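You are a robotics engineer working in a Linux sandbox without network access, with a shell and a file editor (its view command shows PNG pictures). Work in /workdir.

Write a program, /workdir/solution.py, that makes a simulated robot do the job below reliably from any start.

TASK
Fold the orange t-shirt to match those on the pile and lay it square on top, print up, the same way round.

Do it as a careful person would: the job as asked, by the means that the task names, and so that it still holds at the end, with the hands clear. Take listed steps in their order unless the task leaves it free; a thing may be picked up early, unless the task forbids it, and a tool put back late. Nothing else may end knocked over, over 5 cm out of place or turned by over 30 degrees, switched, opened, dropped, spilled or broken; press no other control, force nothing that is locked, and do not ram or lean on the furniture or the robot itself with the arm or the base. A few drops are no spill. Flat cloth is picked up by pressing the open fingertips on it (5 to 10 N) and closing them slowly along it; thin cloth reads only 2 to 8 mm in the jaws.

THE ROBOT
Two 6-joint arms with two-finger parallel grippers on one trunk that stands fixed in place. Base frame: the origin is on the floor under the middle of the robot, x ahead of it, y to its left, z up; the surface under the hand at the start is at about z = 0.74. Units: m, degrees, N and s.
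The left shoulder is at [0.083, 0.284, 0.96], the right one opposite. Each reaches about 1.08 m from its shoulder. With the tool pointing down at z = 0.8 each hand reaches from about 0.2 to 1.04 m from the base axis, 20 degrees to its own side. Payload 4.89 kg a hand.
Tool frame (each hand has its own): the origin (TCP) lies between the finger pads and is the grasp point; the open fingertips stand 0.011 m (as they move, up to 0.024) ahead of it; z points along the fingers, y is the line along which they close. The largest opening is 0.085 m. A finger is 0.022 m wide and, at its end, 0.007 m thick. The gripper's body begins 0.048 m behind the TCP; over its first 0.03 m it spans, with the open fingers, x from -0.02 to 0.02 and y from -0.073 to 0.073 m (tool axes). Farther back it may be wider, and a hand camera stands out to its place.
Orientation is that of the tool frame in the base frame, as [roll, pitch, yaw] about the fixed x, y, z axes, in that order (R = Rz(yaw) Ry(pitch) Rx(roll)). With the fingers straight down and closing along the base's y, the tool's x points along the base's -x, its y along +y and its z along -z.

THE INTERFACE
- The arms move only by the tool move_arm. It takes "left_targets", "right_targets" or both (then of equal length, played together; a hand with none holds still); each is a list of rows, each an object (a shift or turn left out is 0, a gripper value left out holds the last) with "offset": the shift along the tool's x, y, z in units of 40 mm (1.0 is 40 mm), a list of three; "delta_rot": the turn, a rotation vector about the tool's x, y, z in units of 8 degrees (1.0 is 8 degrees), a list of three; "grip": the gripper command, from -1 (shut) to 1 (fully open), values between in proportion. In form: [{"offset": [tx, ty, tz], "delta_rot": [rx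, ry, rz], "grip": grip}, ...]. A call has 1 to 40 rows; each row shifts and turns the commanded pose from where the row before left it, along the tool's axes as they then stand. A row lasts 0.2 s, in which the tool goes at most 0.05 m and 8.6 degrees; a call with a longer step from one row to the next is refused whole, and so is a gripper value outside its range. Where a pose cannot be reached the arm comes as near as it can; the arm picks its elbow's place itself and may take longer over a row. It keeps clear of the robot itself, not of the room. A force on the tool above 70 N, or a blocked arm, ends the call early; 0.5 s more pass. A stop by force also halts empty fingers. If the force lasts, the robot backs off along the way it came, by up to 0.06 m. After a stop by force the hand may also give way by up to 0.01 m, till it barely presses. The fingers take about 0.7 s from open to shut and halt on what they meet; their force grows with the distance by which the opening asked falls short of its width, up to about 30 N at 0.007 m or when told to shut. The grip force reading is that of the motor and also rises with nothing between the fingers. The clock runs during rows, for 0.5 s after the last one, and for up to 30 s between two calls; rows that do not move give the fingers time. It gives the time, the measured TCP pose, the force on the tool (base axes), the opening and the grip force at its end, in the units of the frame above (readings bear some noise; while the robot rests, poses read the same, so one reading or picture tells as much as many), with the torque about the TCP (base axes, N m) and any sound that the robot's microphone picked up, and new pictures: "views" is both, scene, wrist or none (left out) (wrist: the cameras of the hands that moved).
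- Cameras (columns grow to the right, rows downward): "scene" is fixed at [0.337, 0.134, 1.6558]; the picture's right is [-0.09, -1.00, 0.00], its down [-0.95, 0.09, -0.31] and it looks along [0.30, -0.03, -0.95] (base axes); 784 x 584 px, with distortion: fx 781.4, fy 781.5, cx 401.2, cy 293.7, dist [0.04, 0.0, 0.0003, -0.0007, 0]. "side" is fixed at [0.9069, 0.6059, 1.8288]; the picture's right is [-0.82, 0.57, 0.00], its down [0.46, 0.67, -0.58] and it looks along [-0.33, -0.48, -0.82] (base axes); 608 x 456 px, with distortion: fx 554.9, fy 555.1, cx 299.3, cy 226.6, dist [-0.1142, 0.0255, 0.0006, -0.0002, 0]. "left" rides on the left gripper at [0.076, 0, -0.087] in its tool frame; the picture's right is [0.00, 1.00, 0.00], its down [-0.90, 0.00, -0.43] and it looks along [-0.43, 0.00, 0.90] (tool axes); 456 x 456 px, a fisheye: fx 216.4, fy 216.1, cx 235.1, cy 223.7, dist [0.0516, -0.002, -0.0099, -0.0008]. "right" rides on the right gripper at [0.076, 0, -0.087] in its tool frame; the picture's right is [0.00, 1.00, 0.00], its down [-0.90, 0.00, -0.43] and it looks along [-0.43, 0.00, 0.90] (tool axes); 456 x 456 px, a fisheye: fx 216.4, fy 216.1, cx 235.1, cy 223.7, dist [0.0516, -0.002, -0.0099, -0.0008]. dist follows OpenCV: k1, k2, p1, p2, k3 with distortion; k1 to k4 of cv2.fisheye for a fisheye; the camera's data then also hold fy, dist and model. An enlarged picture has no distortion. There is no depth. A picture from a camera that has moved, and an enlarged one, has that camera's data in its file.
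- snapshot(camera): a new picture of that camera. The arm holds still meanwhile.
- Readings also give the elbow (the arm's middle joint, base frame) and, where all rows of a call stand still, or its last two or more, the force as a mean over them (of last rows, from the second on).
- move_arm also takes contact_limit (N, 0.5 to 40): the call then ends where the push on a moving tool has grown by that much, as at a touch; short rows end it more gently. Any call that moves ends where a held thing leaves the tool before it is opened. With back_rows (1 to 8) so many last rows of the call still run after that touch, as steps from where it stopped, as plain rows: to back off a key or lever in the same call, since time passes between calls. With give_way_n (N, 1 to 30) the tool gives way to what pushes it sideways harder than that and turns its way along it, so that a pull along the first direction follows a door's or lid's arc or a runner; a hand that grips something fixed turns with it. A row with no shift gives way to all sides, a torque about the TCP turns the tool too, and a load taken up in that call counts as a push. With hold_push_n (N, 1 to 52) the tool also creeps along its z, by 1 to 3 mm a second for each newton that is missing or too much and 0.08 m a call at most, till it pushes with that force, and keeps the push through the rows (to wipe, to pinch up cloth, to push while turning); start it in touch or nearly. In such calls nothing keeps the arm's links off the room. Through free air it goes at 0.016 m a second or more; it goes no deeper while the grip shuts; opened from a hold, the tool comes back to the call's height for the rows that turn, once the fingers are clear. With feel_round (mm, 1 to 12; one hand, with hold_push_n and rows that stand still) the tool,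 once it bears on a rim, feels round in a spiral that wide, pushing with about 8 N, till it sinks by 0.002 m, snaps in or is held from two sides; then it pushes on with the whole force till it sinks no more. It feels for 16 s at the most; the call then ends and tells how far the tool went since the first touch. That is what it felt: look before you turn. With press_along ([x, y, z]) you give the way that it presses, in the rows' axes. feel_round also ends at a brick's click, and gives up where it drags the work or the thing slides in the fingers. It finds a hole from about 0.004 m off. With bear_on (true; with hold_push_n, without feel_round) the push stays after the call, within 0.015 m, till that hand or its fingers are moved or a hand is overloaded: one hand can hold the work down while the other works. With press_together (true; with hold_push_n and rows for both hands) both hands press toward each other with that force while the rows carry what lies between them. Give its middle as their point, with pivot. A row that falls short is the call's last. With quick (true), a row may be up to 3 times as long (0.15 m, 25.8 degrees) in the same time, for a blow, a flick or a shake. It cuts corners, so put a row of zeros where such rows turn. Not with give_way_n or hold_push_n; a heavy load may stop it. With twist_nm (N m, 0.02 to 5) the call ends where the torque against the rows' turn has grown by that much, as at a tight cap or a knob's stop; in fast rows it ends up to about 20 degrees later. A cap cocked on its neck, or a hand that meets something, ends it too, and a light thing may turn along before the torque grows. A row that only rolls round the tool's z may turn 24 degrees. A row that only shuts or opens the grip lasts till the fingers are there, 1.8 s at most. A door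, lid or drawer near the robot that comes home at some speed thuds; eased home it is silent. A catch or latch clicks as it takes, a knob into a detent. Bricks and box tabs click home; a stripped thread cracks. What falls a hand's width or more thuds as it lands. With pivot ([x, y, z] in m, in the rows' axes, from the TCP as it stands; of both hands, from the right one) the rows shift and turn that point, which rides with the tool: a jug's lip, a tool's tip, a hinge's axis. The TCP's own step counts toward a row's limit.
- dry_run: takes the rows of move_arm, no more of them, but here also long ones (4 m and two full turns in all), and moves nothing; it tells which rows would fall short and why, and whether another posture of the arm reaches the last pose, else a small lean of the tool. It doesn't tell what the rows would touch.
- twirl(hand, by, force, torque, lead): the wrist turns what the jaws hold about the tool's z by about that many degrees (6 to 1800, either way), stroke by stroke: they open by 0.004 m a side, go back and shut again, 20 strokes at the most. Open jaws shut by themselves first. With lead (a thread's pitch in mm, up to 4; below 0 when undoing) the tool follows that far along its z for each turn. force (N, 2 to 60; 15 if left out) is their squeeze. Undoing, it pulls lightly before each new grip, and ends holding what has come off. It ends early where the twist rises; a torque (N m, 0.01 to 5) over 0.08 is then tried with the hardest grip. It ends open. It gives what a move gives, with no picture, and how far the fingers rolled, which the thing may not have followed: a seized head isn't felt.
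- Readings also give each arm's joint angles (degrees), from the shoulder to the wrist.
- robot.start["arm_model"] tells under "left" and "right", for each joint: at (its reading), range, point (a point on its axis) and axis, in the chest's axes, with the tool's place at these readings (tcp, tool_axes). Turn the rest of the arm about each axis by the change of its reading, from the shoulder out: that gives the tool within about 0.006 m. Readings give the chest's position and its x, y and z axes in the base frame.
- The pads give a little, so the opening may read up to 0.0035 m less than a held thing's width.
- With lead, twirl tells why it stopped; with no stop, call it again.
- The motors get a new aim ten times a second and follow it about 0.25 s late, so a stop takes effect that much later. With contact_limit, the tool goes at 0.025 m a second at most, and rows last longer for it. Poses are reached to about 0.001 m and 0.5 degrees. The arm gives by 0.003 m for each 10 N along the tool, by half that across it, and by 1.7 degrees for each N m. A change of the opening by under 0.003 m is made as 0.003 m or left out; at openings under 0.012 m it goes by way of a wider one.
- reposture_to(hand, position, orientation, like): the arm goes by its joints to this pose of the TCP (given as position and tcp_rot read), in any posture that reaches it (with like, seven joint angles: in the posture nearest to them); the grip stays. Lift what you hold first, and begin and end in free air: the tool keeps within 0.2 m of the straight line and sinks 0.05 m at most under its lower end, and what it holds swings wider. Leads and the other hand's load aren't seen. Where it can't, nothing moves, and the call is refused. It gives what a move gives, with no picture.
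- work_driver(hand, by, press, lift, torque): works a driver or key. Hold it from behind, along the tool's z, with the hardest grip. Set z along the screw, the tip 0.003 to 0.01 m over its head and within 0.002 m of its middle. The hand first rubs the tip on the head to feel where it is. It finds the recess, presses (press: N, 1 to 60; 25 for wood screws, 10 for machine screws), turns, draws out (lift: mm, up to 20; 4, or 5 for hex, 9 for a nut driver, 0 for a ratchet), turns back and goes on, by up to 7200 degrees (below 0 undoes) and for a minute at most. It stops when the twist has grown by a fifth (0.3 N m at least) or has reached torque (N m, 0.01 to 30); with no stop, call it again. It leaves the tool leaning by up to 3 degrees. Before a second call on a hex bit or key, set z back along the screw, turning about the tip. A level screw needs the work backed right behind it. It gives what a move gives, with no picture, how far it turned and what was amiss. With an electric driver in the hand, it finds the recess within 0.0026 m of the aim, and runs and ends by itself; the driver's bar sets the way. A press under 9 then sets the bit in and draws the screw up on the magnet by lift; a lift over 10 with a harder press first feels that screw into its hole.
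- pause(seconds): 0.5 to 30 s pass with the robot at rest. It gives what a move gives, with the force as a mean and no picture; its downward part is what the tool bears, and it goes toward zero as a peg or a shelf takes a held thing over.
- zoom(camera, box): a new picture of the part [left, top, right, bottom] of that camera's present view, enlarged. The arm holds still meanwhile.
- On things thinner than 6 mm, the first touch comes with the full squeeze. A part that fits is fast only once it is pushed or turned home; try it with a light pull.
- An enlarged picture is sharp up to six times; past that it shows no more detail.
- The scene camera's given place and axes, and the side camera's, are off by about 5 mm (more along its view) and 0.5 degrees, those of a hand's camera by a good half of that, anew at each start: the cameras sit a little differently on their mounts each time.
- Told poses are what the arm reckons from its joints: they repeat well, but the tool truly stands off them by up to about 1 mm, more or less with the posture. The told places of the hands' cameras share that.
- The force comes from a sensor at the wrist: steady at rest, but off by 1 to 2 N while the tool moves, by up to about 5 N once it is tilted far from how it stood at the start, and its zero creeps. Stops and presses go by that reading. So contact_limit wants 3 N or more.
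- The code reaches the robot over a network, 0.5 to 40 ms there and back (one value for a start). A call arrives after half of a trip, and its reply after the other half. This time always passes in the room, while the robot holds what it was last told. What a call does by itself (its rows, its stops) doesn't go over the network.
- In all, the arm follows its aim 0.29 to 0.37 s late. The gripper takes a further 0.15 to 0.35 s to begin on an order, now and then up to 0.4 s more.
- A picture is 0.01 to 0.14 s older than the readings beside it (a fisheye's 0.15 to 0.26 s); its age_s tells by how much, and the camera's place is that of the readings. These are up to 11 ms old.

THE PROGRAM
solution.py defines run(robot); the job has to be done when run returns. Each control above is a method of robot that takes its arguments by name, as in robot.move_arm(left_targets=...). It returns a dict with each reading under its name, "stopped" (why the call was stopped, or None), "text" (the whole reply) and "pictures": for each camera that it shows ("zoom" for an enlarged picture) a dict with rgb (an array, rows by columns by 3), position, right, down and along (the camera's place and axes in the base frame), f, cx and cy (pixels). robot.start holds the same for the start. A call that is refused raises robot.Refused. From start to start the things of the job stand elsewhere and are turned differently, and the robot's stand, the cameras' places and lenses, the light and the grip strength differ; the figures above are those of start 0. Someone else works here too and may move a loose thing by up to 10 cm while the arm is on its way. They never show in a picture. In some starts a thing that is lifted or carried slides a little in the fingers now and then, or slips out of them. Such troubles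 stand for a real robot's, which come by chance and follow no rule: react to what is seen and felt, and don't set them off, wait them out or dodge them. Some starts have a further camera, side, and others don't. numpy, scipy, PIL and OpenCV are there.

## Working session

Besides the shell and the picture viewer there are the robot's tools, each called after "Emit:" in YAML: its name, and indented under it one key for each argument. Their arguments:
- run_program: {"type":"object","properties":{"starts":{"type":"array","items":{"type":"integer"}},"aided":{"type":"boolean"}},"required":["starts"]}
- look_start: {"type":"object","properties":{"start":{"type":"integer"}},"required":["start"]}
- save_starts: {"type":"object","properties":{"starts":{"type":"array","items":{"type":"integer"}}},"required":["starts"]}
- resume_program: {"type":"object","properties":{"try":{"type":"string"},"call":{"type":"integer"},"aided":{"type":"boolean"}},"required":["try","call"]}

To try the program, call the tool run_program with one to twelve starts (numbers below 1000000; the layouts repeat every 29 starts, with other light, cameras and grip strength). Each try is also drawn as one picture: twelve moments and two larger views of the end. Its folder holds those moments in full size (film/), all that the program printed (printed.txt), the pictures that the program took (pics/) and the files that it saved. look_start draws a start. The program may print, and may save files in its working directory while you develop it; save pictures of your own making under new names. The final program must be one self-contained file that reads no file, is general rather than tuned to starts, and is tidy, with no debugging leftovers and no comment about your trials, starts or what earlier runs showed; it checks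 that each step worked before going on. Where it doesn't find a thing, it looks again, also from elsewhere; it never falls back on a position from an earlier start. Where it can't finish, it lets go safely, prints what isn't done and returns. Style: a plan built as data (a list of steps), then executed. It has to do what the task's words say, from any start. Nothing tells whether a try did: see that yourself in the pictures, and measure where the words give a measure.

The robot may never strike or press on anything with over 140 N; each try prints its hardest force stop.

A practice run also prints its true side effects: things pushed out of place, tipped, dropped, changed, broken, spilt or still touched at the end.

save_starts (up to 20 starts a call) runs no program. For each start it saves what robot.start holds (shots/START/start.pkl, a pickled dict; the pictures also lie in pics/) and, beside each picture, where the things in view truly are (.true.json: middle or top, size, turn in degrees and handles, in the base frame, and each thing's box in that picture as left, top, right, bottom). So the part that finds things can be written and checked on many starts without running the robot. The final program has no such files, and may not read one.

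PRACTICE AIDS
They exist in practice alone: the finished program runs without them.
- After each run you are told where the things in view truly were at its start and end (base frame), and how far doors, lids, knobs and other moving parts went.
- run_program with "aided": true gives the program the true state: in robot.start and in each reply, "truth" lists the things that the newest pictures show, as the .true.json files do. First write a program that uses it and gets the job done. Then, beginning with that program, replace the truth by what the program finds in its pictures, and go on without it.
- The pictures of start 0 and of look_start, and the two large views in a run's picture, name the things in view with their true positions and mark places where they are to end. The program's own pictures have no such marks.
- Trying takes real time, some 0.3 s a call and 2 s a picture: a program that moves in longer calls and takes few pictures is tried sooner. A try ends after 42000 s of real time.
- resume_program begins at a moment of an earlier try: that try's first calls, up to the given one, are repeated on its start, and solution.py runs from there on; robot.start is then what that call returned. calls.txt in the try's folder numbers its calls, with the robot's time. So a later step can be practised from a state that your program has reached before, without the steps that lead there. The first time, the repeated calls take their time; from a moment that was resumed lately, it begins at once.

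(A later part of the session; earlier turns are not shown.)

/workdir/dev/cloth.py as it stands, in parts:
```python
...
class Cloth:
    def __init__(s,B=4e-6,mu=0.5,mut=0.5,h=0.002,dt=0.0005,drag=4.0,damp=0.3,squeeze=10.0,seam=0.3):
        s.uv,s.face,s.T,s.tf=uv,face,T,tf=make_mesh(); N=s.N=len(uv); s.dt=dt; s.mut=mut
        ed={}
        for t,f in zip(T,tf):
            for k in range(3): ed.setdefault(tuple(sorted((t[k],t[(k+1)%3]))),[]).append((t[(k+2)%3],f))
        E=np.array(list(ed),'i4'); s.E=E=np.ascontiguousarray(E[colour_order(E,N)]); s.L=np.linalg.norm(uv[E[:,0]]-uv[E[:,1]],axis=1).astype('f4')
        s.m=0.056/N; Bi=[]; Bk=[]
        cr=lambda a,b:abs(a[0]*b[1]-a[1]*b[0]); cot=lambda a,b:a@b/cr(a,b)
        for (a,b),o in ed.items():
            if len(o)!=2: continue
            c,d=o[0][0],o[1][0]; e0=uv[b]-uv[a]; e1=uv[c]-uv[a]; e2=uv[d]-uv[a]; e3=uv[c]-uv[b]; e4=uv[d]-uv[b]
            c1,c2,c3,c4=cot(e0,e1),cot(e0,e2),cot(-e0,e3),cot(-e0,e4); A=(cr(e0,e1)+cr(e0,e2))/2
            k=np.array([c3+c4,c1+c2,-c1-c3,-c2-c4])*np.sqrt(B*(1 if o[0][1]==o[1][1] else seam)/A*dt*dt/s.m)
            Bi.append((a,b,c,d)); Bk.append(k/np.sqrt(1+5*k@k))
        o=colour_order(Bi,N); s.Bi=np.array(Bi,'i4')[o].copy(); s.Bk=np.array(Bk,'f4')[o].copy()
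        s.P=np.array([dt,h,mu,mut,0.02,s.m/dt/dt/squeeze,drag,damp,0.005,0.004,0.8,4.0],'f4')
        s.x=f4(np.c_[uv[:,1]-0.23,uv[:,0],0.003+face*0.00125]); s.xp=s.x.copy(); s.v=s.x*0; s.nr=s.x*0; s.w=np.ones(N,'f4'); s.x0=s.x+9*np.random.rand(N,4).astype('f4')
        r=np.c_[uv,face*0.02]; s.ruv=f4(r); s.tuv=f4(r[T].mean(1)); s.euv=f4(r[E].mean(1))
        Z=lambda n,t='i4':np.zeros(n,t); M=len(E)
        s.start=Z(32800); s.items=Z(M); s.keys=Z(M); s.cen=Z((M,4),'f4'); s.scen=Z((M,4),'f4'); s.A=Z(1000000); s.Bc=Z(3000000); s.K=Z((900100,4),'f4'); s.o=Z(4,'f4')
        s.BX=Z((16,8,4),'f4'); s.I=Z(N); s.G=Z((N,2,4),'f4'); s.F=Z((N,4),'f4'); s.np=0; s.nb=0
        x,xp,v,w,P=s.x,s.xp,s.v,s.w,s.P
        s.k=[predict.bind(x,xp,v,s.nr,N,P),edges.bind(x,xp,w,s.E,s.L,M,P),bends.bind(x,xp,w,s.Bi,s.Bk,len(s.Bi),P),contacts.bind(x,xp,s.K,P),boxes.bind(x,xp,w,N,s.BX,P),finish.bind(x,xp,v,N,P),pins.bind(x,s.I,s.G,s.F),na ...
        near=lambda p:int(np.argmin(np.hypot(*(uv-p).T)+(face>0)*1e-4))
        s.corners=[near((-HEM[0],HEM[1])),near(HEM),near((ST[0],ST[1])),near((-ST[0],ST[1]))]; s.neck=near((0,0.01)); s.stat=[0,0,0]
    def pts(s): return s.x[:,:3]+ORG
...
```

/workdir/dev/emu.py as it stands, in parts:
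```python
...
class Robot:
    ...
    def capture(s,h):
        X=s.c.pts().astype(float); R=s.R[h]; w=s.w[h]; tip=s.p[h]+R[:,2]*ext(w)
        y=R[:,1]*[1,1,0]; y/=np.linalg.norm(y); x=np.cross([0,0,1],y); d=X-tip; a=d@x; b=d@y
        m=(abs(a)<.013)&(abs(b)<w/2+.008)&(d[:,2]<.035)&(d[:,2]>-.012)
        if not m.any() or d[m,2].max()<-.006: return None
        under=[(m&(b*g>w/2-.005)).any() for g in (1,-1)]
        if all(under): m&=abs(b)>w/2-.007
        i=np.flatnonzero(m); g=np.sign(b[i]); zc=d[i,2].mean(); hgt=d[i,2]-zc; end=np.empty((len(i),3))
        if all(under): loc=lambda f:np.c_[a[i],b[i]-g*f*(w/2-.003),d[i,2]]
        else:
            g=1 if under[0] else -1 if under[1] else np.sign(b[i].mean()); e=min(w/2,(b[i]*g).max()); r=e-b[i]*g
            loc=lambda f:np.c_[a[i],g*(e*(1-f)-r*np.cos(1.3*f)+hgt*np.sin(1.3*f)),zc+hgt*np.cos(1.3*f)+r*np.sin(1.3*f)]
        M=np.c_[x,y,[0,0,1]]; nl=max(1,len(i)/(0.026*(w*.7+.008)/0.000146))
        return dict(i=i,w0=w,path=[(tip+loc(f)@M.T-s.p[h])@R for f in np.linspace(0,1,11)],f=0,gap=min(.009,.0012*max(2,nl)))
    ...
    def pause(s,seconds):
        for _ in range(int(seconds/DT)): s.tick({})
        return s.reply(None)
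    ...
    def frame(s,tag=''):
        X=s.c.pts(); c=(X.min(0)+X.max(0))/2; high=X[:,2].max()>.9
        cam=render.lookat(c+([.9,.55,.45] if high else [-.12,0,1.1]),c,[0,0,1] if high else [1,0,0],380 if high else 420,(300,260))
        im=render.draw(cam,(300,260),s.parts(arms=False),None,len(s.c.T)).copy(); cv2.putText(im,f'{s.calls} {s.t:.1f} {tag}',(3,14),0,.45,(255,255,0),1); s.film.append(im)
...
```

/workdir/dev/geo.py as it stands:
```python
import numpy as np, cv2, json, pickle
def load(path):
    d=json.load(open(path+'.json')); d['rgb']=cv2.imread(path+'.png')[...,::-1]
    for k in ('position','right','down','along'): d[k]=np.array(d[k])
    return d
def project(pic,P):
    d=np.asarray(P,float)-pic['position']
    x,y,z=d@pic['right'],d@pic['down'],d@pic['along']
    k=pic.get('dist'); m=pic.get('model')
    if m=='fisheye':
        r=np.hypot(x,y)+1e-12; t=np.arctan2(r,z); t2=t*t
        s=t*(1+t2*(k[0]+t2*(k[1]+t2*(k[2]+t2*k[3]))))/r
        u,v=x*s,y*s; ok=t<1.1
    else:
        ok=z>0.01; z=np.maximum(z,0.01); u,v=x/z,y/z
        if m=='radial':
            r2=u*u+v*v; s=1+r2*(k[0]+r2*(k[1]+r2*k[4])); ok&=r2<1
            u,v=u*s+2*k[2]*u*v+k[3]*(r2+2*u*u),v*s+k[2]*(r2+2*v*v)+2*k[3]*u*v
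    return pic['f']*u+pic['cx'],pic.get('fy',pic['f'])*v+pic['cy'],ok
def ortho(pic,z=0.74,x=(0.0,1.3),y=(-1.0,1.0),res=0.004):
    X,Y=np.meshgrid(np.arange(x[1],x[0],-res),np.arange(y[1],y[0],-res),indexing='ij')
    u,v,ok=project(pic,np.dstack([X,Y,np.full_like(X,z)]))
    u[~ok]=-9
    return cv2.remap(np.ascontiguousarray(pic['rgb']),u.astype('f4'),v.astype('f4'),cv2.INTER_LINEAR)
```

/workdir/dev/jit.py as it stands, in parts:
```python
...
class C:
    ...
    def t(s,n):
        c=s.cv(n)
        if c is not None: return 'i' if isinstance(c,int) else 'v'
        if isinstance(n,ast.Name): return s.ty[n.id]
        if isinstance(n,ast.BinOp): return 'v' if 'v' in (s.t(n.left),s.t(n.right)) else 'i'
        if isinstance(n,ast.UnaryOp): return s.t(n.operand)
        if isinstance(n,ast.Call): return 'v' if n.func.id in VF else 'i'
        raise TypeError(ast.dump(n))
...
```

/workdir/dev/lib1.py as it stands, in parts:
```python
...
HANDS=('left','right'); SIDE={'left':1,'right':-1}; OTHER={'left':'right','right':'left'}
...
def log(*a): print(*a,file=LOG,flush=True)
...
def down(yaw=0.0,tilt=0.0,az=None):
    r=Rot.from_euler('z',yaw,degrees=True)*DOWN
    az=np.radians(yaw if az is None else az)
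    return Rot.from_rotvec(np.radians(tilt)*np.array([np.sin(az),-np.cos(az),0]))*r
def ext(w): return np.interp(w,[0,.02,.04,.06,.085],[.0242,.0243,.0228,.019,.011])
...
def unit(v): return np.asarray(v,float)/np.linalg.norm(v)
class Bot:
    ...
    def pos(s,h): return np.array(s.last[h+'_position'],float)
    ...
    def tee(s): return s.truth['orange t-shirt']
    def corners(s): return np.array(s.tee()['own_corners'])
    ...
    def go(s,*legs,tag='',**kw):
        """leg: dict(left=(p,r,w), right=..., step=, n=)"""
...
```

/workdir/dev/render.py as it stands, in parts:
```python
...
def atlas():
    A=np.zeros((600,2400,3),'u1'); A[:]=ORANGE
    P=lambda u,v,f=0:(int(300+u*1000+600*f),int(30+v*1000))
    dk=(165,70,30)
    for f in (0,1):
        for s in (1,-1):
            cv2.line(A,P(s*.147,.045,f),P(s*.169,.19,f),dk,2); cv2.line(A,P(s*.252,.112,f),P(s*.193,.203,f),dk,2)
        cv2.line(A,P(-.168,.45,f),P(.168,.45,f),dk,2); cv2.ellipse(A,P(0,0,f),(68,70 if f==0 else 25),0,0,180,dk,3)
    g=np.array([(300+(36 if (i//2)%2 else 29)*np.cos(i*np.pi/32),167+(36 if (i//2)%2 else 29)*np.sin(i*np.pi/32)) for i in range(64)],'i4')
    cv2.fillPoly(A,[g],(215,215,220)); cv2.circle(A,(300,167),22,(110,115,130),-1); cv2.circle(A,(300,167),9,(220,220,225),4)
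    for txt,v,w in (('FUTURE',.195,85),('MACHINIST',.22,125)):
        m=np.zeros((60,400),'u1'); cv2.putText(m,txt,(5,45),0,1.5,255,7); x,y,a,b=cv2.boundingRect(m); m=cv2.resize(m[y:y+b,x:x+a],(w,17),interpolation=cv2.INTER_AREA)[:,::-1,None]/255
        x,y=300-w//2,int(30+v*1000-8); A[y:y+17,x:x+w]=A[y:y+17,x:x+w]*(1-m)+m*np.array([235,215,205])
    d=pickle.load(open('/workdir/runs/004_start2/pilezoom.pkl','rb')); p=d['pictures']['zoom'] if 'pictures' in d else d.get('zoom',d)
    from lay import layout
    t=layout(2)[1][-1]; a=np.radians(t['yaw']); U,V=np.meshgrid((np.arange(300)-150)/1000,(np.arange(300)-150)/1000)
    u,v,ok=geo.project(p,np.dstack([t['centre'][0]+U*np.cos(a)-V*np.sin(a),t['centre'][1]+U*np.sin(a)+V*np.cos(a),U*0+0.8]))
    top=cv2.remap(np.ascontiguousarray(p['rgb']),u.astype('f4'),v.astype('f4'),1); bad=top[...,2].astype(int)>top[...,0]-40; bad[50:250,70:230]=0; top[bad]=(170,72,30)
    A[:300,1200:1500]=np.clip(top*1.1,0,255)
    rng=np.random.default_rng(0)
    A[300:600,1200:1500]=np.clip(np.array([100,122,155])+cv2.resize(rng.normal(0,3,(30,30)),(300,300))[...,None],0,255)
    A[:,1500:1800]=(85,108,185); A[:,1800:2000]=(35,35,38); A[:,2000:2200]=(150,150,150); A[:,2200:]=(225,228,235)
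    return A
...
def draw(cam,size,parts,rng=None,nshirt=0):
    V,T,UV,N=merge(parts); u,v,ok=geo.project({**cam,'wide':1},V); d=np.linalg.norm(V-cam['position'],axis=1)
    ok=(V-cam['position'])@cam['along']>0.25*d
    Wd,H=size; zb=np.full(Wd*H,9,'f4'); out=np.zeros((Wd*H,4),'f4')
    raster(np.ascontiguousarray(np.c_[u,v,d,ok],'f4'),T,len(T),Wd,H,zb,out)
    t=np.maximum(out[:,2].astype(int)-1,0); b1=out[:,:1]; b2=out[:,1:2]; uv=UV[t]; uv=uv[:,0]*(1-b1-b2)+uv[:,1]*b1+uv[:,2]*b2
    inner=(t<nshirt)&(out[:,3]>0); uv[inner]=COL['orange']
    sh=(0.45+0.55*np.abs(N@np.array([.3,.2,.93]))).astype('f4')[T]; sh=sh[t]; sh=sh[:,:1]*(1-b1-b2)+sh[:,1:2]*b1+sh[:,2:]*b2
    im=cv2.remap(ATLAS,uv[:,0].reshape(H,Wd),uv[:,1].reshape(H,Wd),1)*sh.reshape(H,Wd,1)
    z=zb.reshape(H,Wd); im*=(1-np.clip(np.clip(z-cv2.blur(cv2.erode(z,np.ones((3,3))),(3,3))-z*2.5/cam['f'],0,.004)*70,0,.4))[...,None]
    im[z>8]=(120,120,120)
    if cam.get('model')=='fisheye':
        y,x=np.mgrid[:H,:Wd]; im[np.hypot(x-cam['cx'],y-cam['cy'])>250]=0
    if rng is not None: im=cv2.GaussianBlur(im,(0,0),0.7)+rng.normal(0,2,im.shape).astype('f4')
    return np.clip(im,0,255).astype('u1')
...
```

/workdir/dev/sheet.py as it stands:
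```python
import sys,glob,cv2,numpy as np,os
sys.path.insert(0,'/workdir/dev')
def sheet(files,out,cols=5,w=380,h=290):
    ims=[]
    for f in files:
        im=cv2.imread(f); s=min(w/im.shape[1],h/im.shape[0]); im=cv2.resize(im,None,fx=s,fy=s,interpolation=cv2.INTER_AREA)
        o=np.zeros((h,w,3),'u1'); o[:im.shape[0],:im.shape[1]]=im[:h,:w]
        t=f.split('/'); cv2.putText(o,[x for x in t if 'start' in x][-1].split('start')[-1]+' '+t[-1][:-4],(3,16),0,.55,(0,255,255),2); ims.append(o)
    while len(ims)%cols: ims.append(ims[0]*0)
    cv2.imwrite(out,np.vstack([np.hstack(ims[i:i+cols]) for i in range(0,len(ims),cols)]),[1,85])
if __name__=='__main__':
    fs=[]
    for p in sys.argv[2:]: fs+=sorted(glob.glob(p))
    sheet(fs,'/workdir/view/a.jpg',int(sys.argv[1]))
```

View /workdir/view/a.jpg

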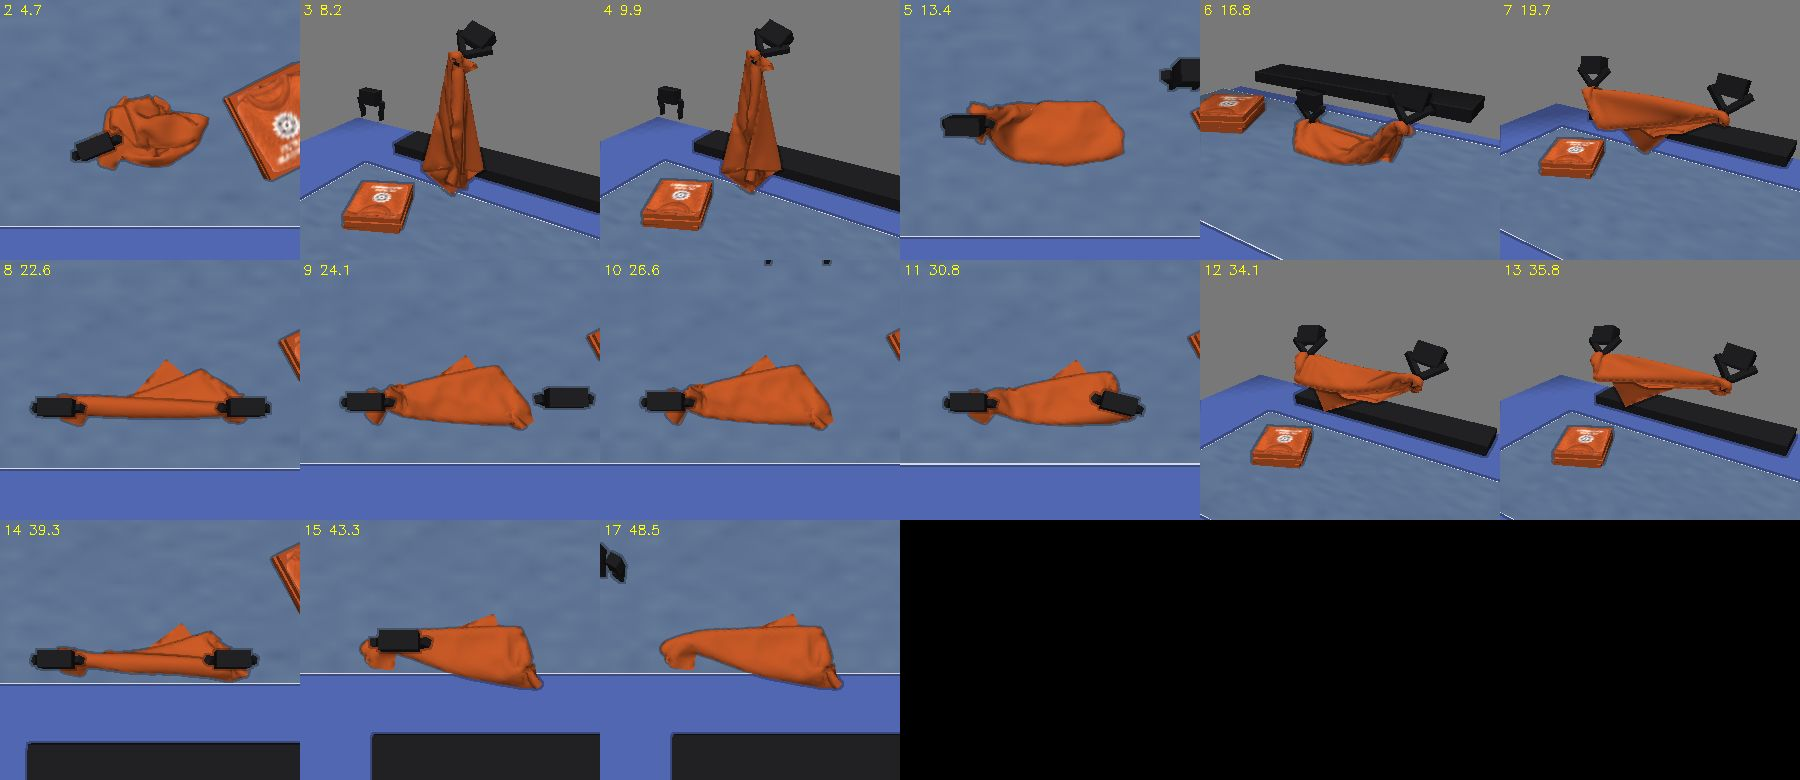

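```bash
cd /workdir; sed -i 's/(out\[:,3\]>0)/(out[:,3]<0)/; s/interpolation=cv2.INTER_AREA)\[:,::-1,None\]/interpolation=cv2.INTER_AREA)[:,:,None]/' dev/render.py
cat > dev/x.py <<'E'
"""helpers for offline motion experiments"""
import sys,os,time; sys.path.insert(0,'/workdir/dev')
os.environ['OMP_NUM_THREADS']='1'
import numpy as np, cv2, emu, cloth, pickle
from scipy.spatial.transform import Rotation as Rot
os.makedirs('/tmp/e',exist_ok=True); os.chdir('/tmp/e')
exec(open('/workdir/dev/lib1.py').read())
Bot.note=lambda s,tag='':None
def at(r,u,v):
    d=np.hypot(*(r.c.uv-[u,v]).T); i=np.argsort(d)[:4]; w=1/(d[i]+1e-3); return (r.c.pts()[i]*w[:,None]).sum(0)/w.sum()
def cyaw(d,pref=0):
    a=np.degrees(np.arctan2(d[1],d[0]))-90
    return (a-pref+90)%180-90+pref
def pinch(b,T,w=0.03):
    """T: hand -> (xy, closing dir, pref)"""
    z=0.74+ext(w); R={h:down(cyaw(t[1],t[2] if len(t)>2 else -25*SIDE[h])) for h,t in T.items()}
    b.go({h:([*t[0][:2],0.86],R[h],w) for h,t in T.items()},{h:([*t[0][:2],z],) for h,t in T.items()},{h:() for h in T},{h:(None,None,0) for h in T})
def release(b,hs=HANDS):
    b.go({h:(None,None,0.03) for h in hs},{h:(b.cmd[h][0]+[0,0,0.1],) for h in hs})
def save(r,b,f): pickle.dump((r.c.x,r.c.v,r.p,r.R,r.w,r.wc,[(h,None if H is None else H) for h,H in r.held.items()],r.closing,r.cmd),open(f,'wb'))
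def load(r,b,f):
    x,v,r.p,r.R,r.w,r.wc,H,r.closing,r.cmd=pickle.load(open(f,'rb')); r.c.x[:]=x; r.c.v[:]=v; r.held=dict(H); b.cmd=dict(r.cmd)
def flat(r,neck,a,up=False):
    c=r.c; s=1 if up else -1
    c.x[:,:3]=np.c_[neck[0]-a*c.uv[:,1],neck[1]-a*s*c.uv[:,0],0.7435+s*c.face*0.0012]-cloth.ORG; c.v[:]=0; r.calm=0; r.pause(0.3)
def pmap(f,jobs):
    import multiprocessing as mp
    with mp.Pool(2) as p: return p.map(f,jobs,1)
def sheet(rows,path='/workdir/view/a.jpg',cols=None):
    if cols:
        F=sum(rows,[]); rows=[F[i:i+cols] for i in range(0,len(F),cols)]
    n=max(map(len,rows)); cv2.imwrite(path,np.vstack([np.hstack(r+[r[0]*0]*(n-len(r))) for r in rows])[...,::-1],[1,80])
E
cat > dev/t3.py <<'E'
from x import *
def job(a):
    k,params=a
    r=emu.Robot(26,aided=True,heap=8,params=params); b=Bot(r); xc=0.62; yc=0.24
    c=np.array(b.tee()['centre']); k3=b.corners()[3]; d=unit((c-k3)[:2])
    b.go({'right':([0.5,-0.35,1.1],)}); pinch(b,{'left':(k3[:2]+d*.012,d)},0.04)
    b.go({'left':(b.cmd['left'][0]+[0,0,.12],)},{'left':([xc,.113,1.4],down(0,50,-25))},{'left':()})
    print(k,'hang',b.corners().tolist(),b.tee()['neck'])
    D=np.linalg.norm(b.corners()[1]-b.pos('left'))
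    b.go({'left':([xc,.113,.74+D],)},{'left':([xc,.473,.74+D-.33],down(0,20,-25))}); print(k,'trail',b.corners().tolist())
    C=b.corners(); d=unit((b.pos('left')-C[1])[:2]); pinch(b,{'right':(C[1][:2]+d*.012,d)},0.04)
    both=lambda x,z,W,tilt=0:{h:([x,yc+SIDE[h]*W/2,z],down(0,tilt,-SIDE[h]*15 if tilt else 0)) for h in HANDS}
    b.go({'right':(b.cmd['right'][0]+[0,0,.1],)},both(xc+.15,1.17,.53,20),{'left':()}); print(k,'diag',b.corners().tolist(),b.tee()['neck'],r.F['left'])
    b.go(both(xc+.15,1.02,.53,20),both(xc-.15,.8,.52)); print(k,'laid',b.corners().tolist(),b.tee()['neck'])
    save(r,b,f'/tmp/e/diag{k}.pkl')
    return r.film[1:]
P=[{},dict(B=1.5e-6,mu=0.3),dict(B=1e-5,mu=0.3,mut=0.35),dict(B=4e-6,mu=0.7,mut=0.7,drag=2)]
if __name__=='__main__': sheet(pmap(job,list(enumerate(P))))
E
time python3 dev/t3.py | sort -k2,2 -s
```

```text
1 diag [[0.719, 0.147, 1.016], [0.777, -0.028, 1.15], [0.81, 0.085, 0.938], [0.765, 0.521, 1.181]] [0.806, 0.33, 0.981] [ 0.01613003 -2.96872214 -0.1149173 ]
2 diag [[0.751, 0.204, 0.947], [0.771, -0.035, 1.178], [0.814, 0.112, 0.851], [0.765, 0.521, 1.181]] [0.797, 0.383, 0.946] [ 0.02569988 -1.09818915 -0.27004064]
0 diag [[0.761, 0.111, 1.025], [0.782, -0.035, 1.15], [0.767, 0.081, 0.92], [0.765, 0.521, 1.181]] [0.788, 0.32, 0.988] [-0.0246493  -6.2589296  -0.03098716]
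3 diag [[0.729, 0.189, 0.976], [0.766, -0.04, 1.18], [0.823, 0.007, 1.012], [0.765, 0.521, 1.181]] [0.776, 0.281, 1.03] [-0.05246878 -4.85948812 -0.25318991]
1 hang [[0.638, 0.169, 1.039], [0.573, 0.102, 0.909], [0.67, 0.073, 0.921], [0.612, 0.132, 1.404]] [0.678, 0.161, 1.158]
2 hang [[0.66, 0.205, 1.052], [0.544, 0.084, 0.88], [0.671, 0.101, 0.907], [0.612, 0.132, 1.404]] [0.681, 0.193, 1.17]
0 hang [[0.63, 0.173, 1.039], [0.608, 0.112, 0.884], [0.648, 0.11, 0.909], [0.612, 0.132, 1.404]] [0.725, 0.121, 1.163]
3 hang [[0.697, 0.158, 1.043], [0.634, 0.123, 0.872], [0.659, 0.092, 0.932], [0.612, 0.132, 1.404]] [0.652, 0.184, 1.163]
1 laid [[0.576, 0.15, 0.741], [0.47, -0.024, 0.779], [0.693, 0.096, 0.747], [0.47, 0.515, 0.814]] [0.661, 0.351, 0.75]
2 laid [[0.621, 0.203, 0.742], [0.474, -0.029, 0.808], [0.781, 0.115, 0.743], [0.47, 0.515, 0.814]] [0.691, 0.387, 0.741]
0 laid [[0.561, 0.11, 0.741], [0.475, -0.029, 0.775], [0.742, 0.098, 0.746], [0.47, 0.515, 0.814]] [0.637, 0.325, 0.747]
3 laid [[0.615, 0.187, 0.747], [0.47, -0.034, 0.812], [0.609, 0.003, 0.741], [0.47, 0.515, 0.814]] [0.587, 0.279, 0.741]
1 trail [[0.619, 0.263, 0.751], [0.573, 0.077, 0.741], [0.674, 0.094, 0.744], [0.616, 0.49, 0.914]]
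2 trail [[0.59, 0.359, 0.741], [0.566, 0.051, 0.741], [0.663, 0.135, 0.746], [0.616, 0.49, 0.947]]
0 trail [[0.607, 0.286, 0.741], [0.581, 0.108, 0.742], [0.662, 0.159, 0.756], [0.616, 0.49, 0.937]]
3 trail [[0.643, 0.288, 0.741], [0.615, 0.097, 0.741], [0.675, 0.143, 0.744], [0.616, 0.49, 0.949]]
real	0m54.338s
user	1m44.680s
sys	0m0.348s
```

View /workdir/view/a.jpg

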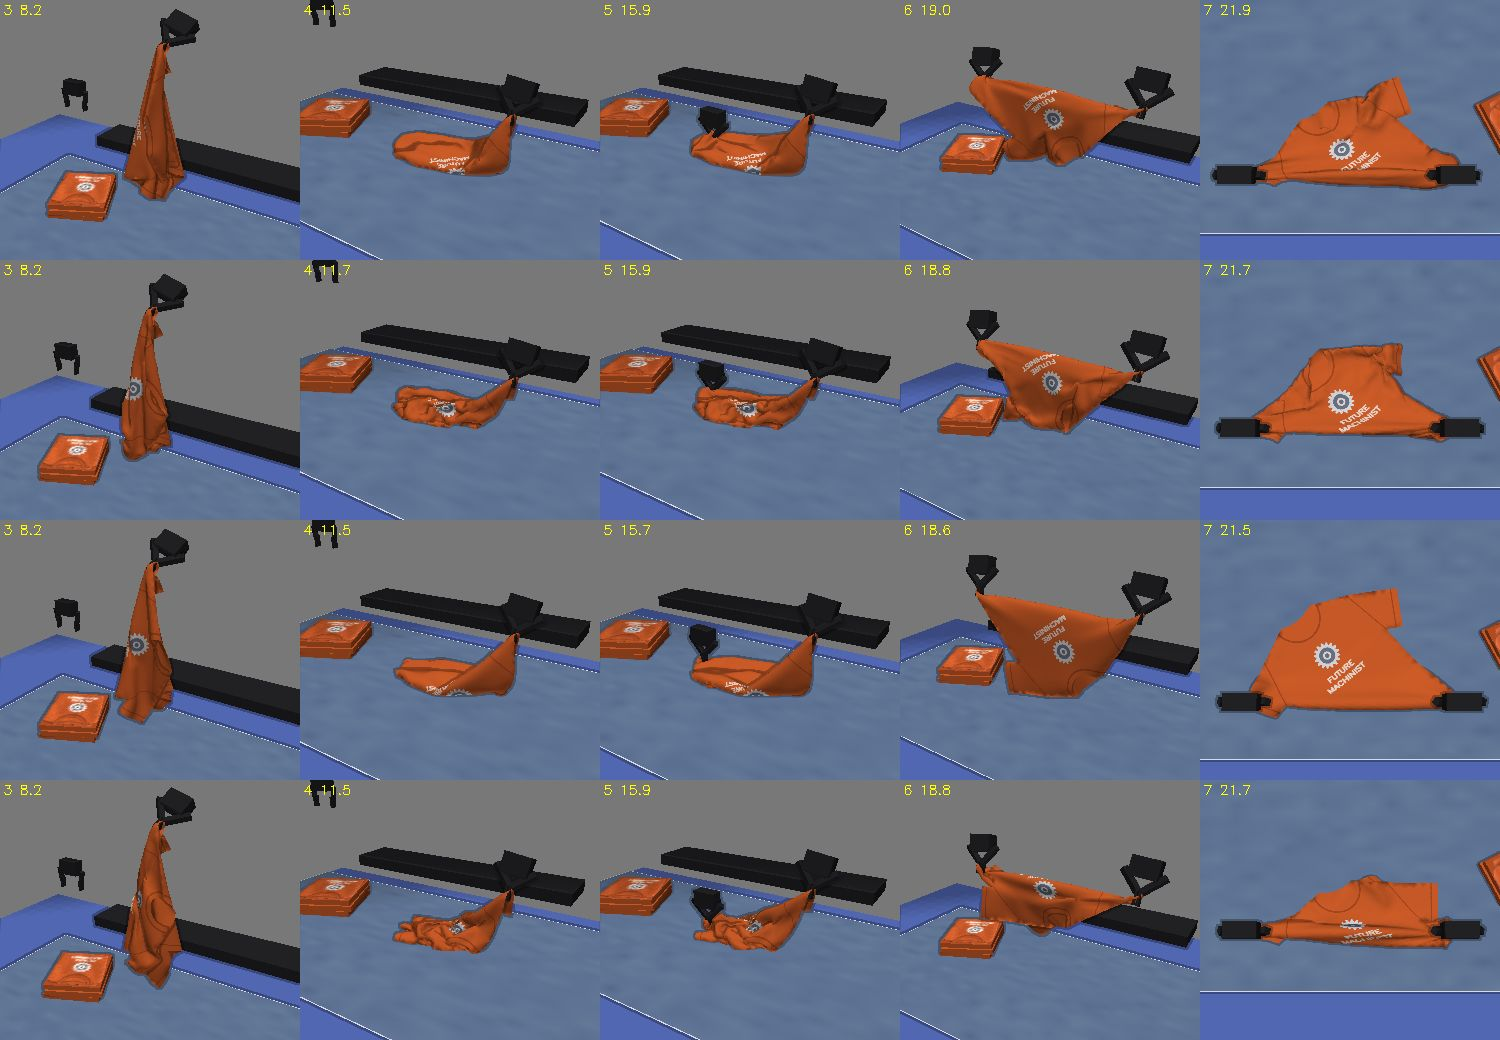

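```bash
cd /workdir; python3 - <<'E'
import sys,re,glob,pickle,cv2,numpy as np; sys.path.insert(0,'dev')
from sheet import sheet
fs=[]
for d in sorted(glob.glob('runs/005_*')):
    L=open(d+'/log.txt').read().split('\n'); v=L[0]
    for i,l in enumerate(L):
        m=re.match(r'#(\d+) .* laid ',l)
        if m:
            n=int(m.group(1)); c=[f for k in range(n,n+4) for f in glob.glob(f'{d}/pics/{k:03d}_scene.png')]
            t=eval(L[i+3].strip()[4:].replace('] [','],[').rsplit(']',1)[0]+']')
            print(d[-7:],v[8:].replace("'",''),[x[:2] for x in t[0]],t[1][:2]); fs.append(c[0])
sheet(fs,'view/a.jpg',4,400,300)
ims=[]
for n in (0,1,2,4,7,13,21,27):
    d=pickle.load(open(f'runs/004_start{n}/held.pkl','rb')); p=d['pictures'] if 'pictures' in d else d
    ims.append(cv2.resize(p['zoom']['rgb'] if 'zoom' in p else p['rgb'],(300,300)))
cv2.imwrite('view/b.jpg',np.vstack([np.hstack(ims[:4]),np.hstack(ims[4:])])[...,::-1])
E
```

```text
_start0 {xc: 0.68, mode: (0.04, 0.001, plain), first: [0.1339, 0.0], cycles: 1, want: hem, yaw: 0, up: 1} [[0.625, 0.098], [0.533, -0.075], [0.844, 0.064], [0.526, 0.471]] [0.734, 0.317]
_start1 {xc: 0.58, mode: (0.03, 0.001, two), first: [0.1339, 0.0], cycles: 1, want: sleeve, yaw: 0} [[0.577, -0.001], [0.48, 0.124], [0.663, 0.051], [0.434, -0.395]] [0.591, -0.209]
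start12 {xc: 0.62, mode: (0.03, 0.001, chain), first: [0.1339, 0.0], cycles: 1, want: hem, yaw: 0, fling: 1} [[0.628, 0.071], [0.609, -0.133], [0.683, -0.076], [0.469, 0.4]] [0.587, 0.142]
start13 {xc: 0.58, mode: (0.03, -0.001, chain), first: [0.1339, 0.0], cycles: 1, want: hem, yaw: 0} [[0.702, -0.148], [0.707, 0.136], [0.524, 0.152], [0.433, -0.348]] [0.437, -0.066]
start20 {xc: 0.6, mode: (0.03, 0.0, chain), first: [0.0306, -0.1015], cycles: 2, want: hem, yaw: 0, shake: 1} [[0.635, -0.005], [0.448, -0.016], [0.738, -0.06], [0.58, 0.118]] [0.779, 0.048]
start22 {xc: 0.58, mode: (0.02, 0.0, chain), first: [-0.0298, 0.1111], cycles: 2, want: hem, yaw: 0, shake: 1} [[0.506, -0.274], [0.604, -0.109], [0.489, 0.118], [0.681, -0.144]] [0.612, 0.116]
start24 {xc: 0.63, mode: (0.035, 0.001, two), first: [0.1339, 0.0], cycles: 1, want: hem, yaw: 0, shake: 1, fling: 1} [[0.677, -0.207], [0.547, -0.201], [0.634, -0.221], [0.662, -0.04]] [0.735, -0.139]
start26 {xc: 0.62, mode: (0.04, 0.0, chain), first: [0.1339, 0.0], cycles: 1, want: sleeve, yaw: 0, shake: 1, fling: 1} [[0.534, 0.102], [0.472, -0.027], [0.782, 0.11], [0.466, 0.514]] [0.673, 0.362]
start27 {xc: 0.58, mode: (0.022, 0.0, plain), first: [0.1339, 0.0], cycles: 1, want: sleeve, yaw: 0} [[0.536, 0.074], [0.481, -0.061], [0.732, 0.035], [0.43, 0.447]] [0.645, 0.302]
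_start4 {xc: 0.62, mode: (0.03, 0.0, plain), first: [0.1339, 0.0], cycles: 1, want: hem, yaw: 0, shake: 1} [[0.592, 0.096], [0.476, -0.089], [0.786, 0.049], [0.467, 0.47]] [0.683, 0.31]
```

View /workdir/view/a.jpg

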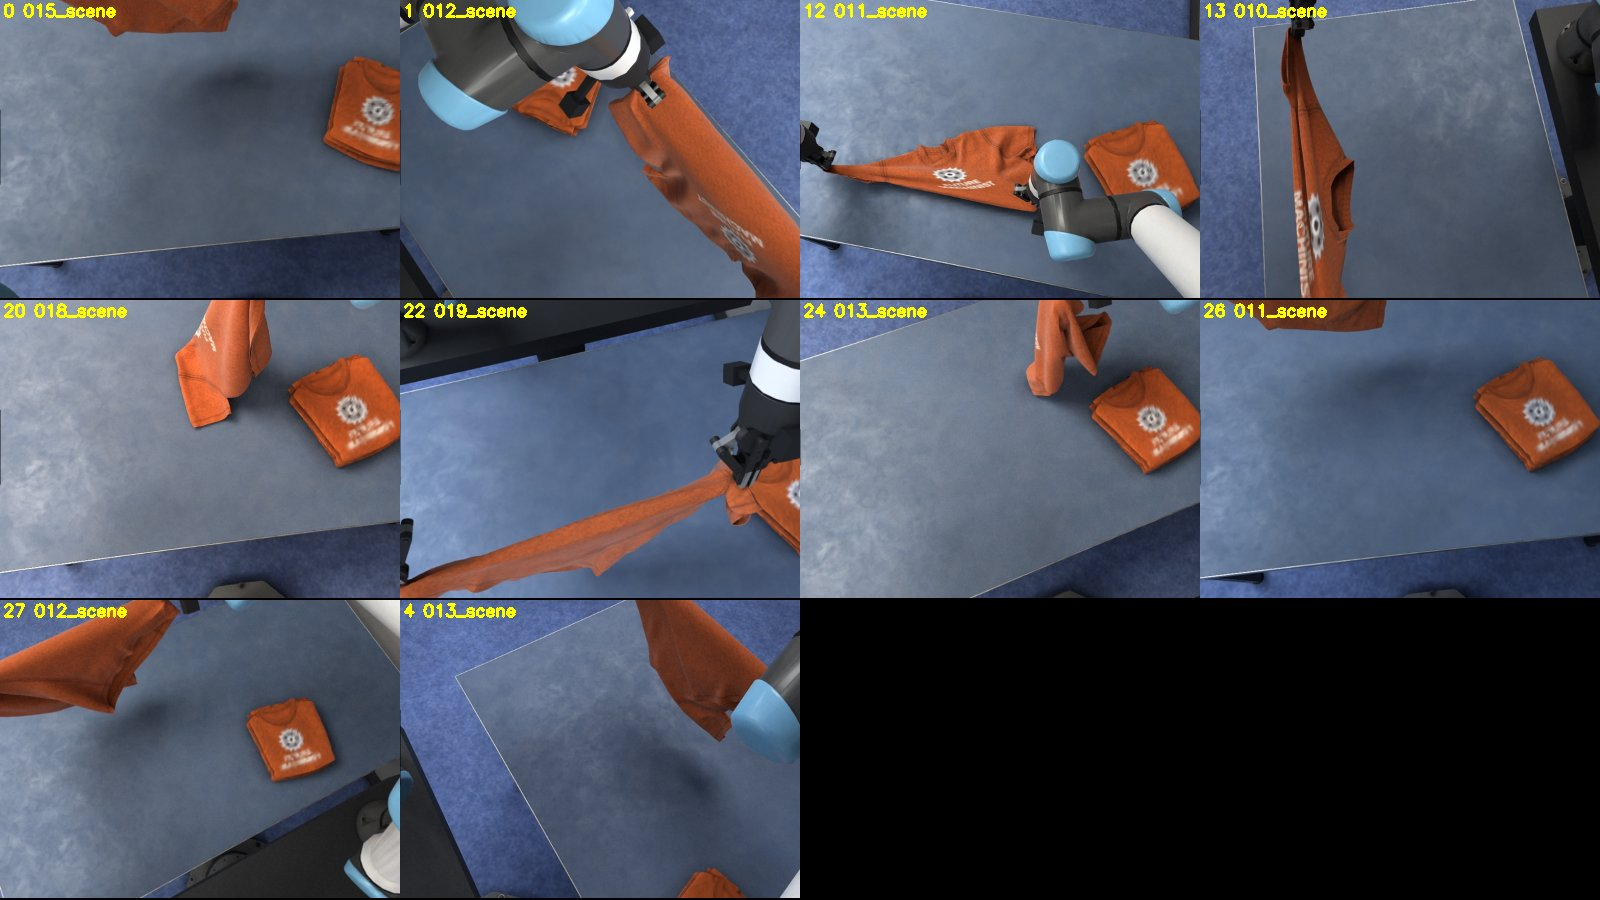

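View /workdir/view/b.jpg

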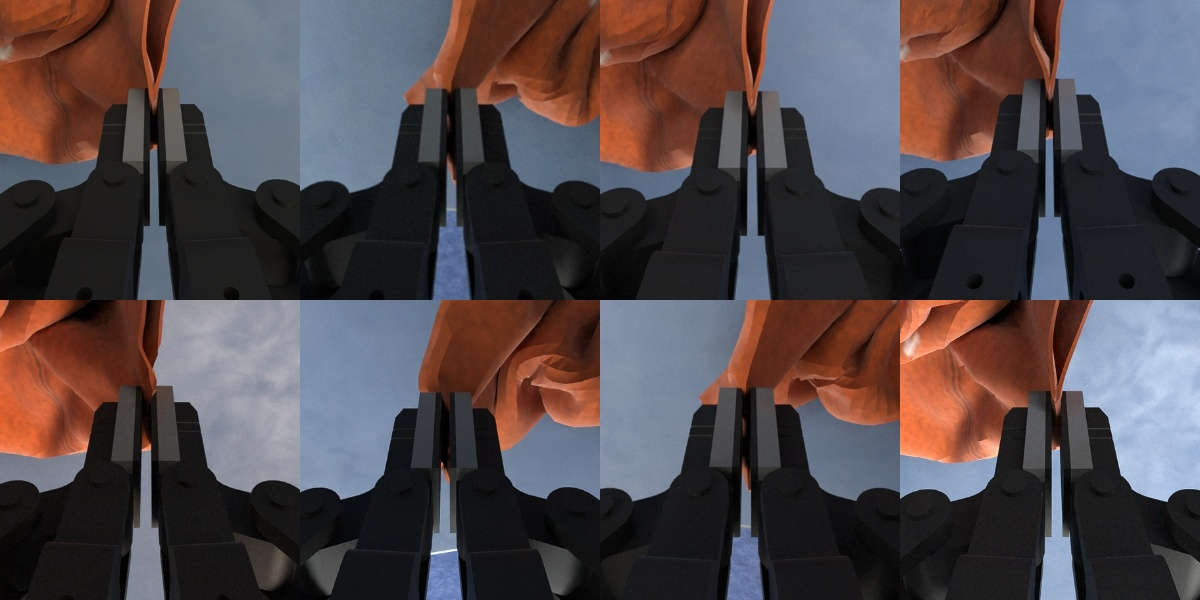

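```bash
cd /workdir; python3 - <<'E'
s=open('dev/emu.py').read()
a=s.index("        if all(under): m&="); b=s.index("        M=np.c_[x,y,[0,0,1]]")
s=s[:a]+'''        g=1 if under[0] else -1 if under[1] else np.sign(b[m].mean()); e=max(0.003,(b[m]*g).min()+.008)
        m&=abs(b)<.011 if all(under) else b*g<e+.005
        if not m.any(): return None
        i=np.flatnonzero(m); zc=d[i,2].mean(); hgt=d[i,2]-zc; r=e-b[i]*g
        if all(under): loc=lambda f:np.c_[a[i],b[i]*(1-.6*f),d[i,2]+f*(.009-abs(b[i]))*.9]
        else: loc=lambda f:np.c_[a[i],g*(e*(1-f)-r*np.cos(1.3*f)+hgt*np.sin(1.3*f)),zc+hgt*np.cos(1.3*f)+np.maximum(r,0)*np.sin(1.3*f)]
'''+s[b:]
s=s.replace("nl=max(1,len(i)/(0.026*(w*.7+.008)/0.000146))","nl=len(i)/3")
open('dev/emu.py','w').write(s)
s=open('dev/cloth.py').read().replace("B=4e-6,mu=0.5,mut=0.5","B=1e-5,mu=0.35,mut=0.4"); open('dev/cloth.py','w').write(s)
E
(python3 dev/emu.py 0 1 2 3 4 5 &  python3 dev/emu.py 6 7 8 9 10 11; wait) 2>&1 | sed 's/np.float64//g'
cat > dev/t4.py <<'E'
from x import *
P=[dict(B=1e-5,mu=0.3,mut=0.35),dict(B=6e-6,mu=0.45,mut=0.5,drag=2.5)]
def job(a):
    u,k=a
    r=emu.Robot(26,aided=True,params=P[k]); b=Bot(r); xc=0.62; yc=0.24; load(r,b,'/tmp/e/diag2.pkl')
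    b.go({'left':(b.cmd['left'][0]-[0,.01,.03],),'right':(b.cmd['right'][0]-[0,-.01,.03],)}); release(b)
    v=np.interp(u,[.053,.147,.267],[0,.045,.122])+.014
    T={}
    for h,s in (('left',-1),('right',1)): p=at(r,s*u,v); T[h]=(p,at(r,s*(u-.03),v+.05)-p)
    pinch(b,T); r.frame(); W=2*u
    both=lambda x,z,W=W,tilt=0:{h:([x,yc+SIDE[h]*W/2,z],down(90*SIDE[h],tilt,0)) for h in HANDS}
    both=lambda x,z,W=W,tilt=0:{h:([x,yc+SIDE[h]*W/2,z],down(0,tilt,0)) for h in HANDS}
    r.film=r.film[-1:]
    b.go({h:(b.cmd[h][0]+[0,0,.1],) for h in HANDS},both(xc+.05,1.30,W,35))
    b.go({**both(xc-0.05,1.30,W,35)},{**both(xc+0.2,1.24,W,35),'n':2},{**both(xc+0.2,1.12,W,35),'n':1},{**both(xc-0.05,0.90,W,20),'n':3},{**both(xc-0.25,0.775,W),'n':4},quick=True)
    release(b); return r.film[:2]+r.film[-1:]
if __name__=='__main__': sheet(pmap(job,[(u,k) for u in (.11,.147,.19,.25) for k in (0,1)]),cols=6)
E
time python3 dev/t4.py
```

```text
0 [0.253 0.285 0.094] [((0.067), (0.741)), ((0.153), (0.741)), ((0.144), (0.741)), ((0.112), (0.741))] 0.161
1 [0.244 0.25  0.069] [((0.114), (0.756)), ((0.124), (0.741)), ((0.122), (0.741)), ((0.107), (0.741))] 0.151
2 [0.248 0.318 0.085] [((0.166), (0.741)), ((0.112), (0.741)), ((0.098), (0.741)), ((0.072), (0.741))] 0.166
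3 [0.301 0.29  0.087] [((0.156), (0.741)), ((0.039), (0.741)), ((0.154), (0.741)), ((0.162), (0.741))] 0.184
4 [0.306 0.309 0.057] [((0.19), (0.745)), ((0.143), (0.741)), ((0.126), (0.741)), ((0.14), (0.746))] 0.19
5 [0.299 0.264 0.097] [((0.081), (0.741)), ((0.111), (0.741)), ((0.153), (0.742)), ((0.116), (0.741))] 0.177
6 [0.21  0.25  0.093] [((0.061), (0.743)), ((0.113), (0.744)), ((0.118), (0.743)), ((0.019), (0.741))] 0.148
7 [0.308 0.321 0.061] [((0.117), (0.741)), ((0.092), (0.741)), ((0.155), (0.741)), ((0.04), (0.745))] 0.199
8 [0.35  0.234 0.055] [((0.127), (0.741)), ((0.125), (0.752)), ((0.115), (0.741)), ((0.181), (0.741))] 0.182
9 [0.243 0.264 0.065] [((0.067), (0.741)), ((0.16), (0.754)), ((0.071), (0.795)), ((0.124), (0.741))] 0.163
10 [0.347 0.261 0.074] [((0.048), (0.741)), ((0.131), (0.741)), ((0.216), (0.741)), ((0.021), (0.744))] 0.216
11 [0.372 0.245 0.1  ] [((0.08), (0.741)), ((0.048), (0.741)), ((0.186), (0.741)), ((0.174), (0.741))] 0.195
  !! call 3 t=4.6 right out of reach by 0.002 at [0.69 0.24 0.86]
  !! call 4 t=6.7 right out of reach by 0.053 at [0.74 0.29 0.76]
  !! call 5 t=11.5 right out of reach by 0.004 at [0.77 0.13 1.25]
  !! call 3 t=4.7 right out of reach by 0.004 at [0.72 0.22 0.86]
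  !! call 4 t=6.7 right out of reach by 0.036 at [0.75 0.25 0.76]
  !! call 3 t=5.0 right out of reach by 0.008 at [0.75 0.19 0.85]
  !! call 4 t=6.7 right out of reach by 0.002 at [0.75 0.19 0.76]
real	1m29.226s
user	2m43.849s
sys	0m0.467s
```

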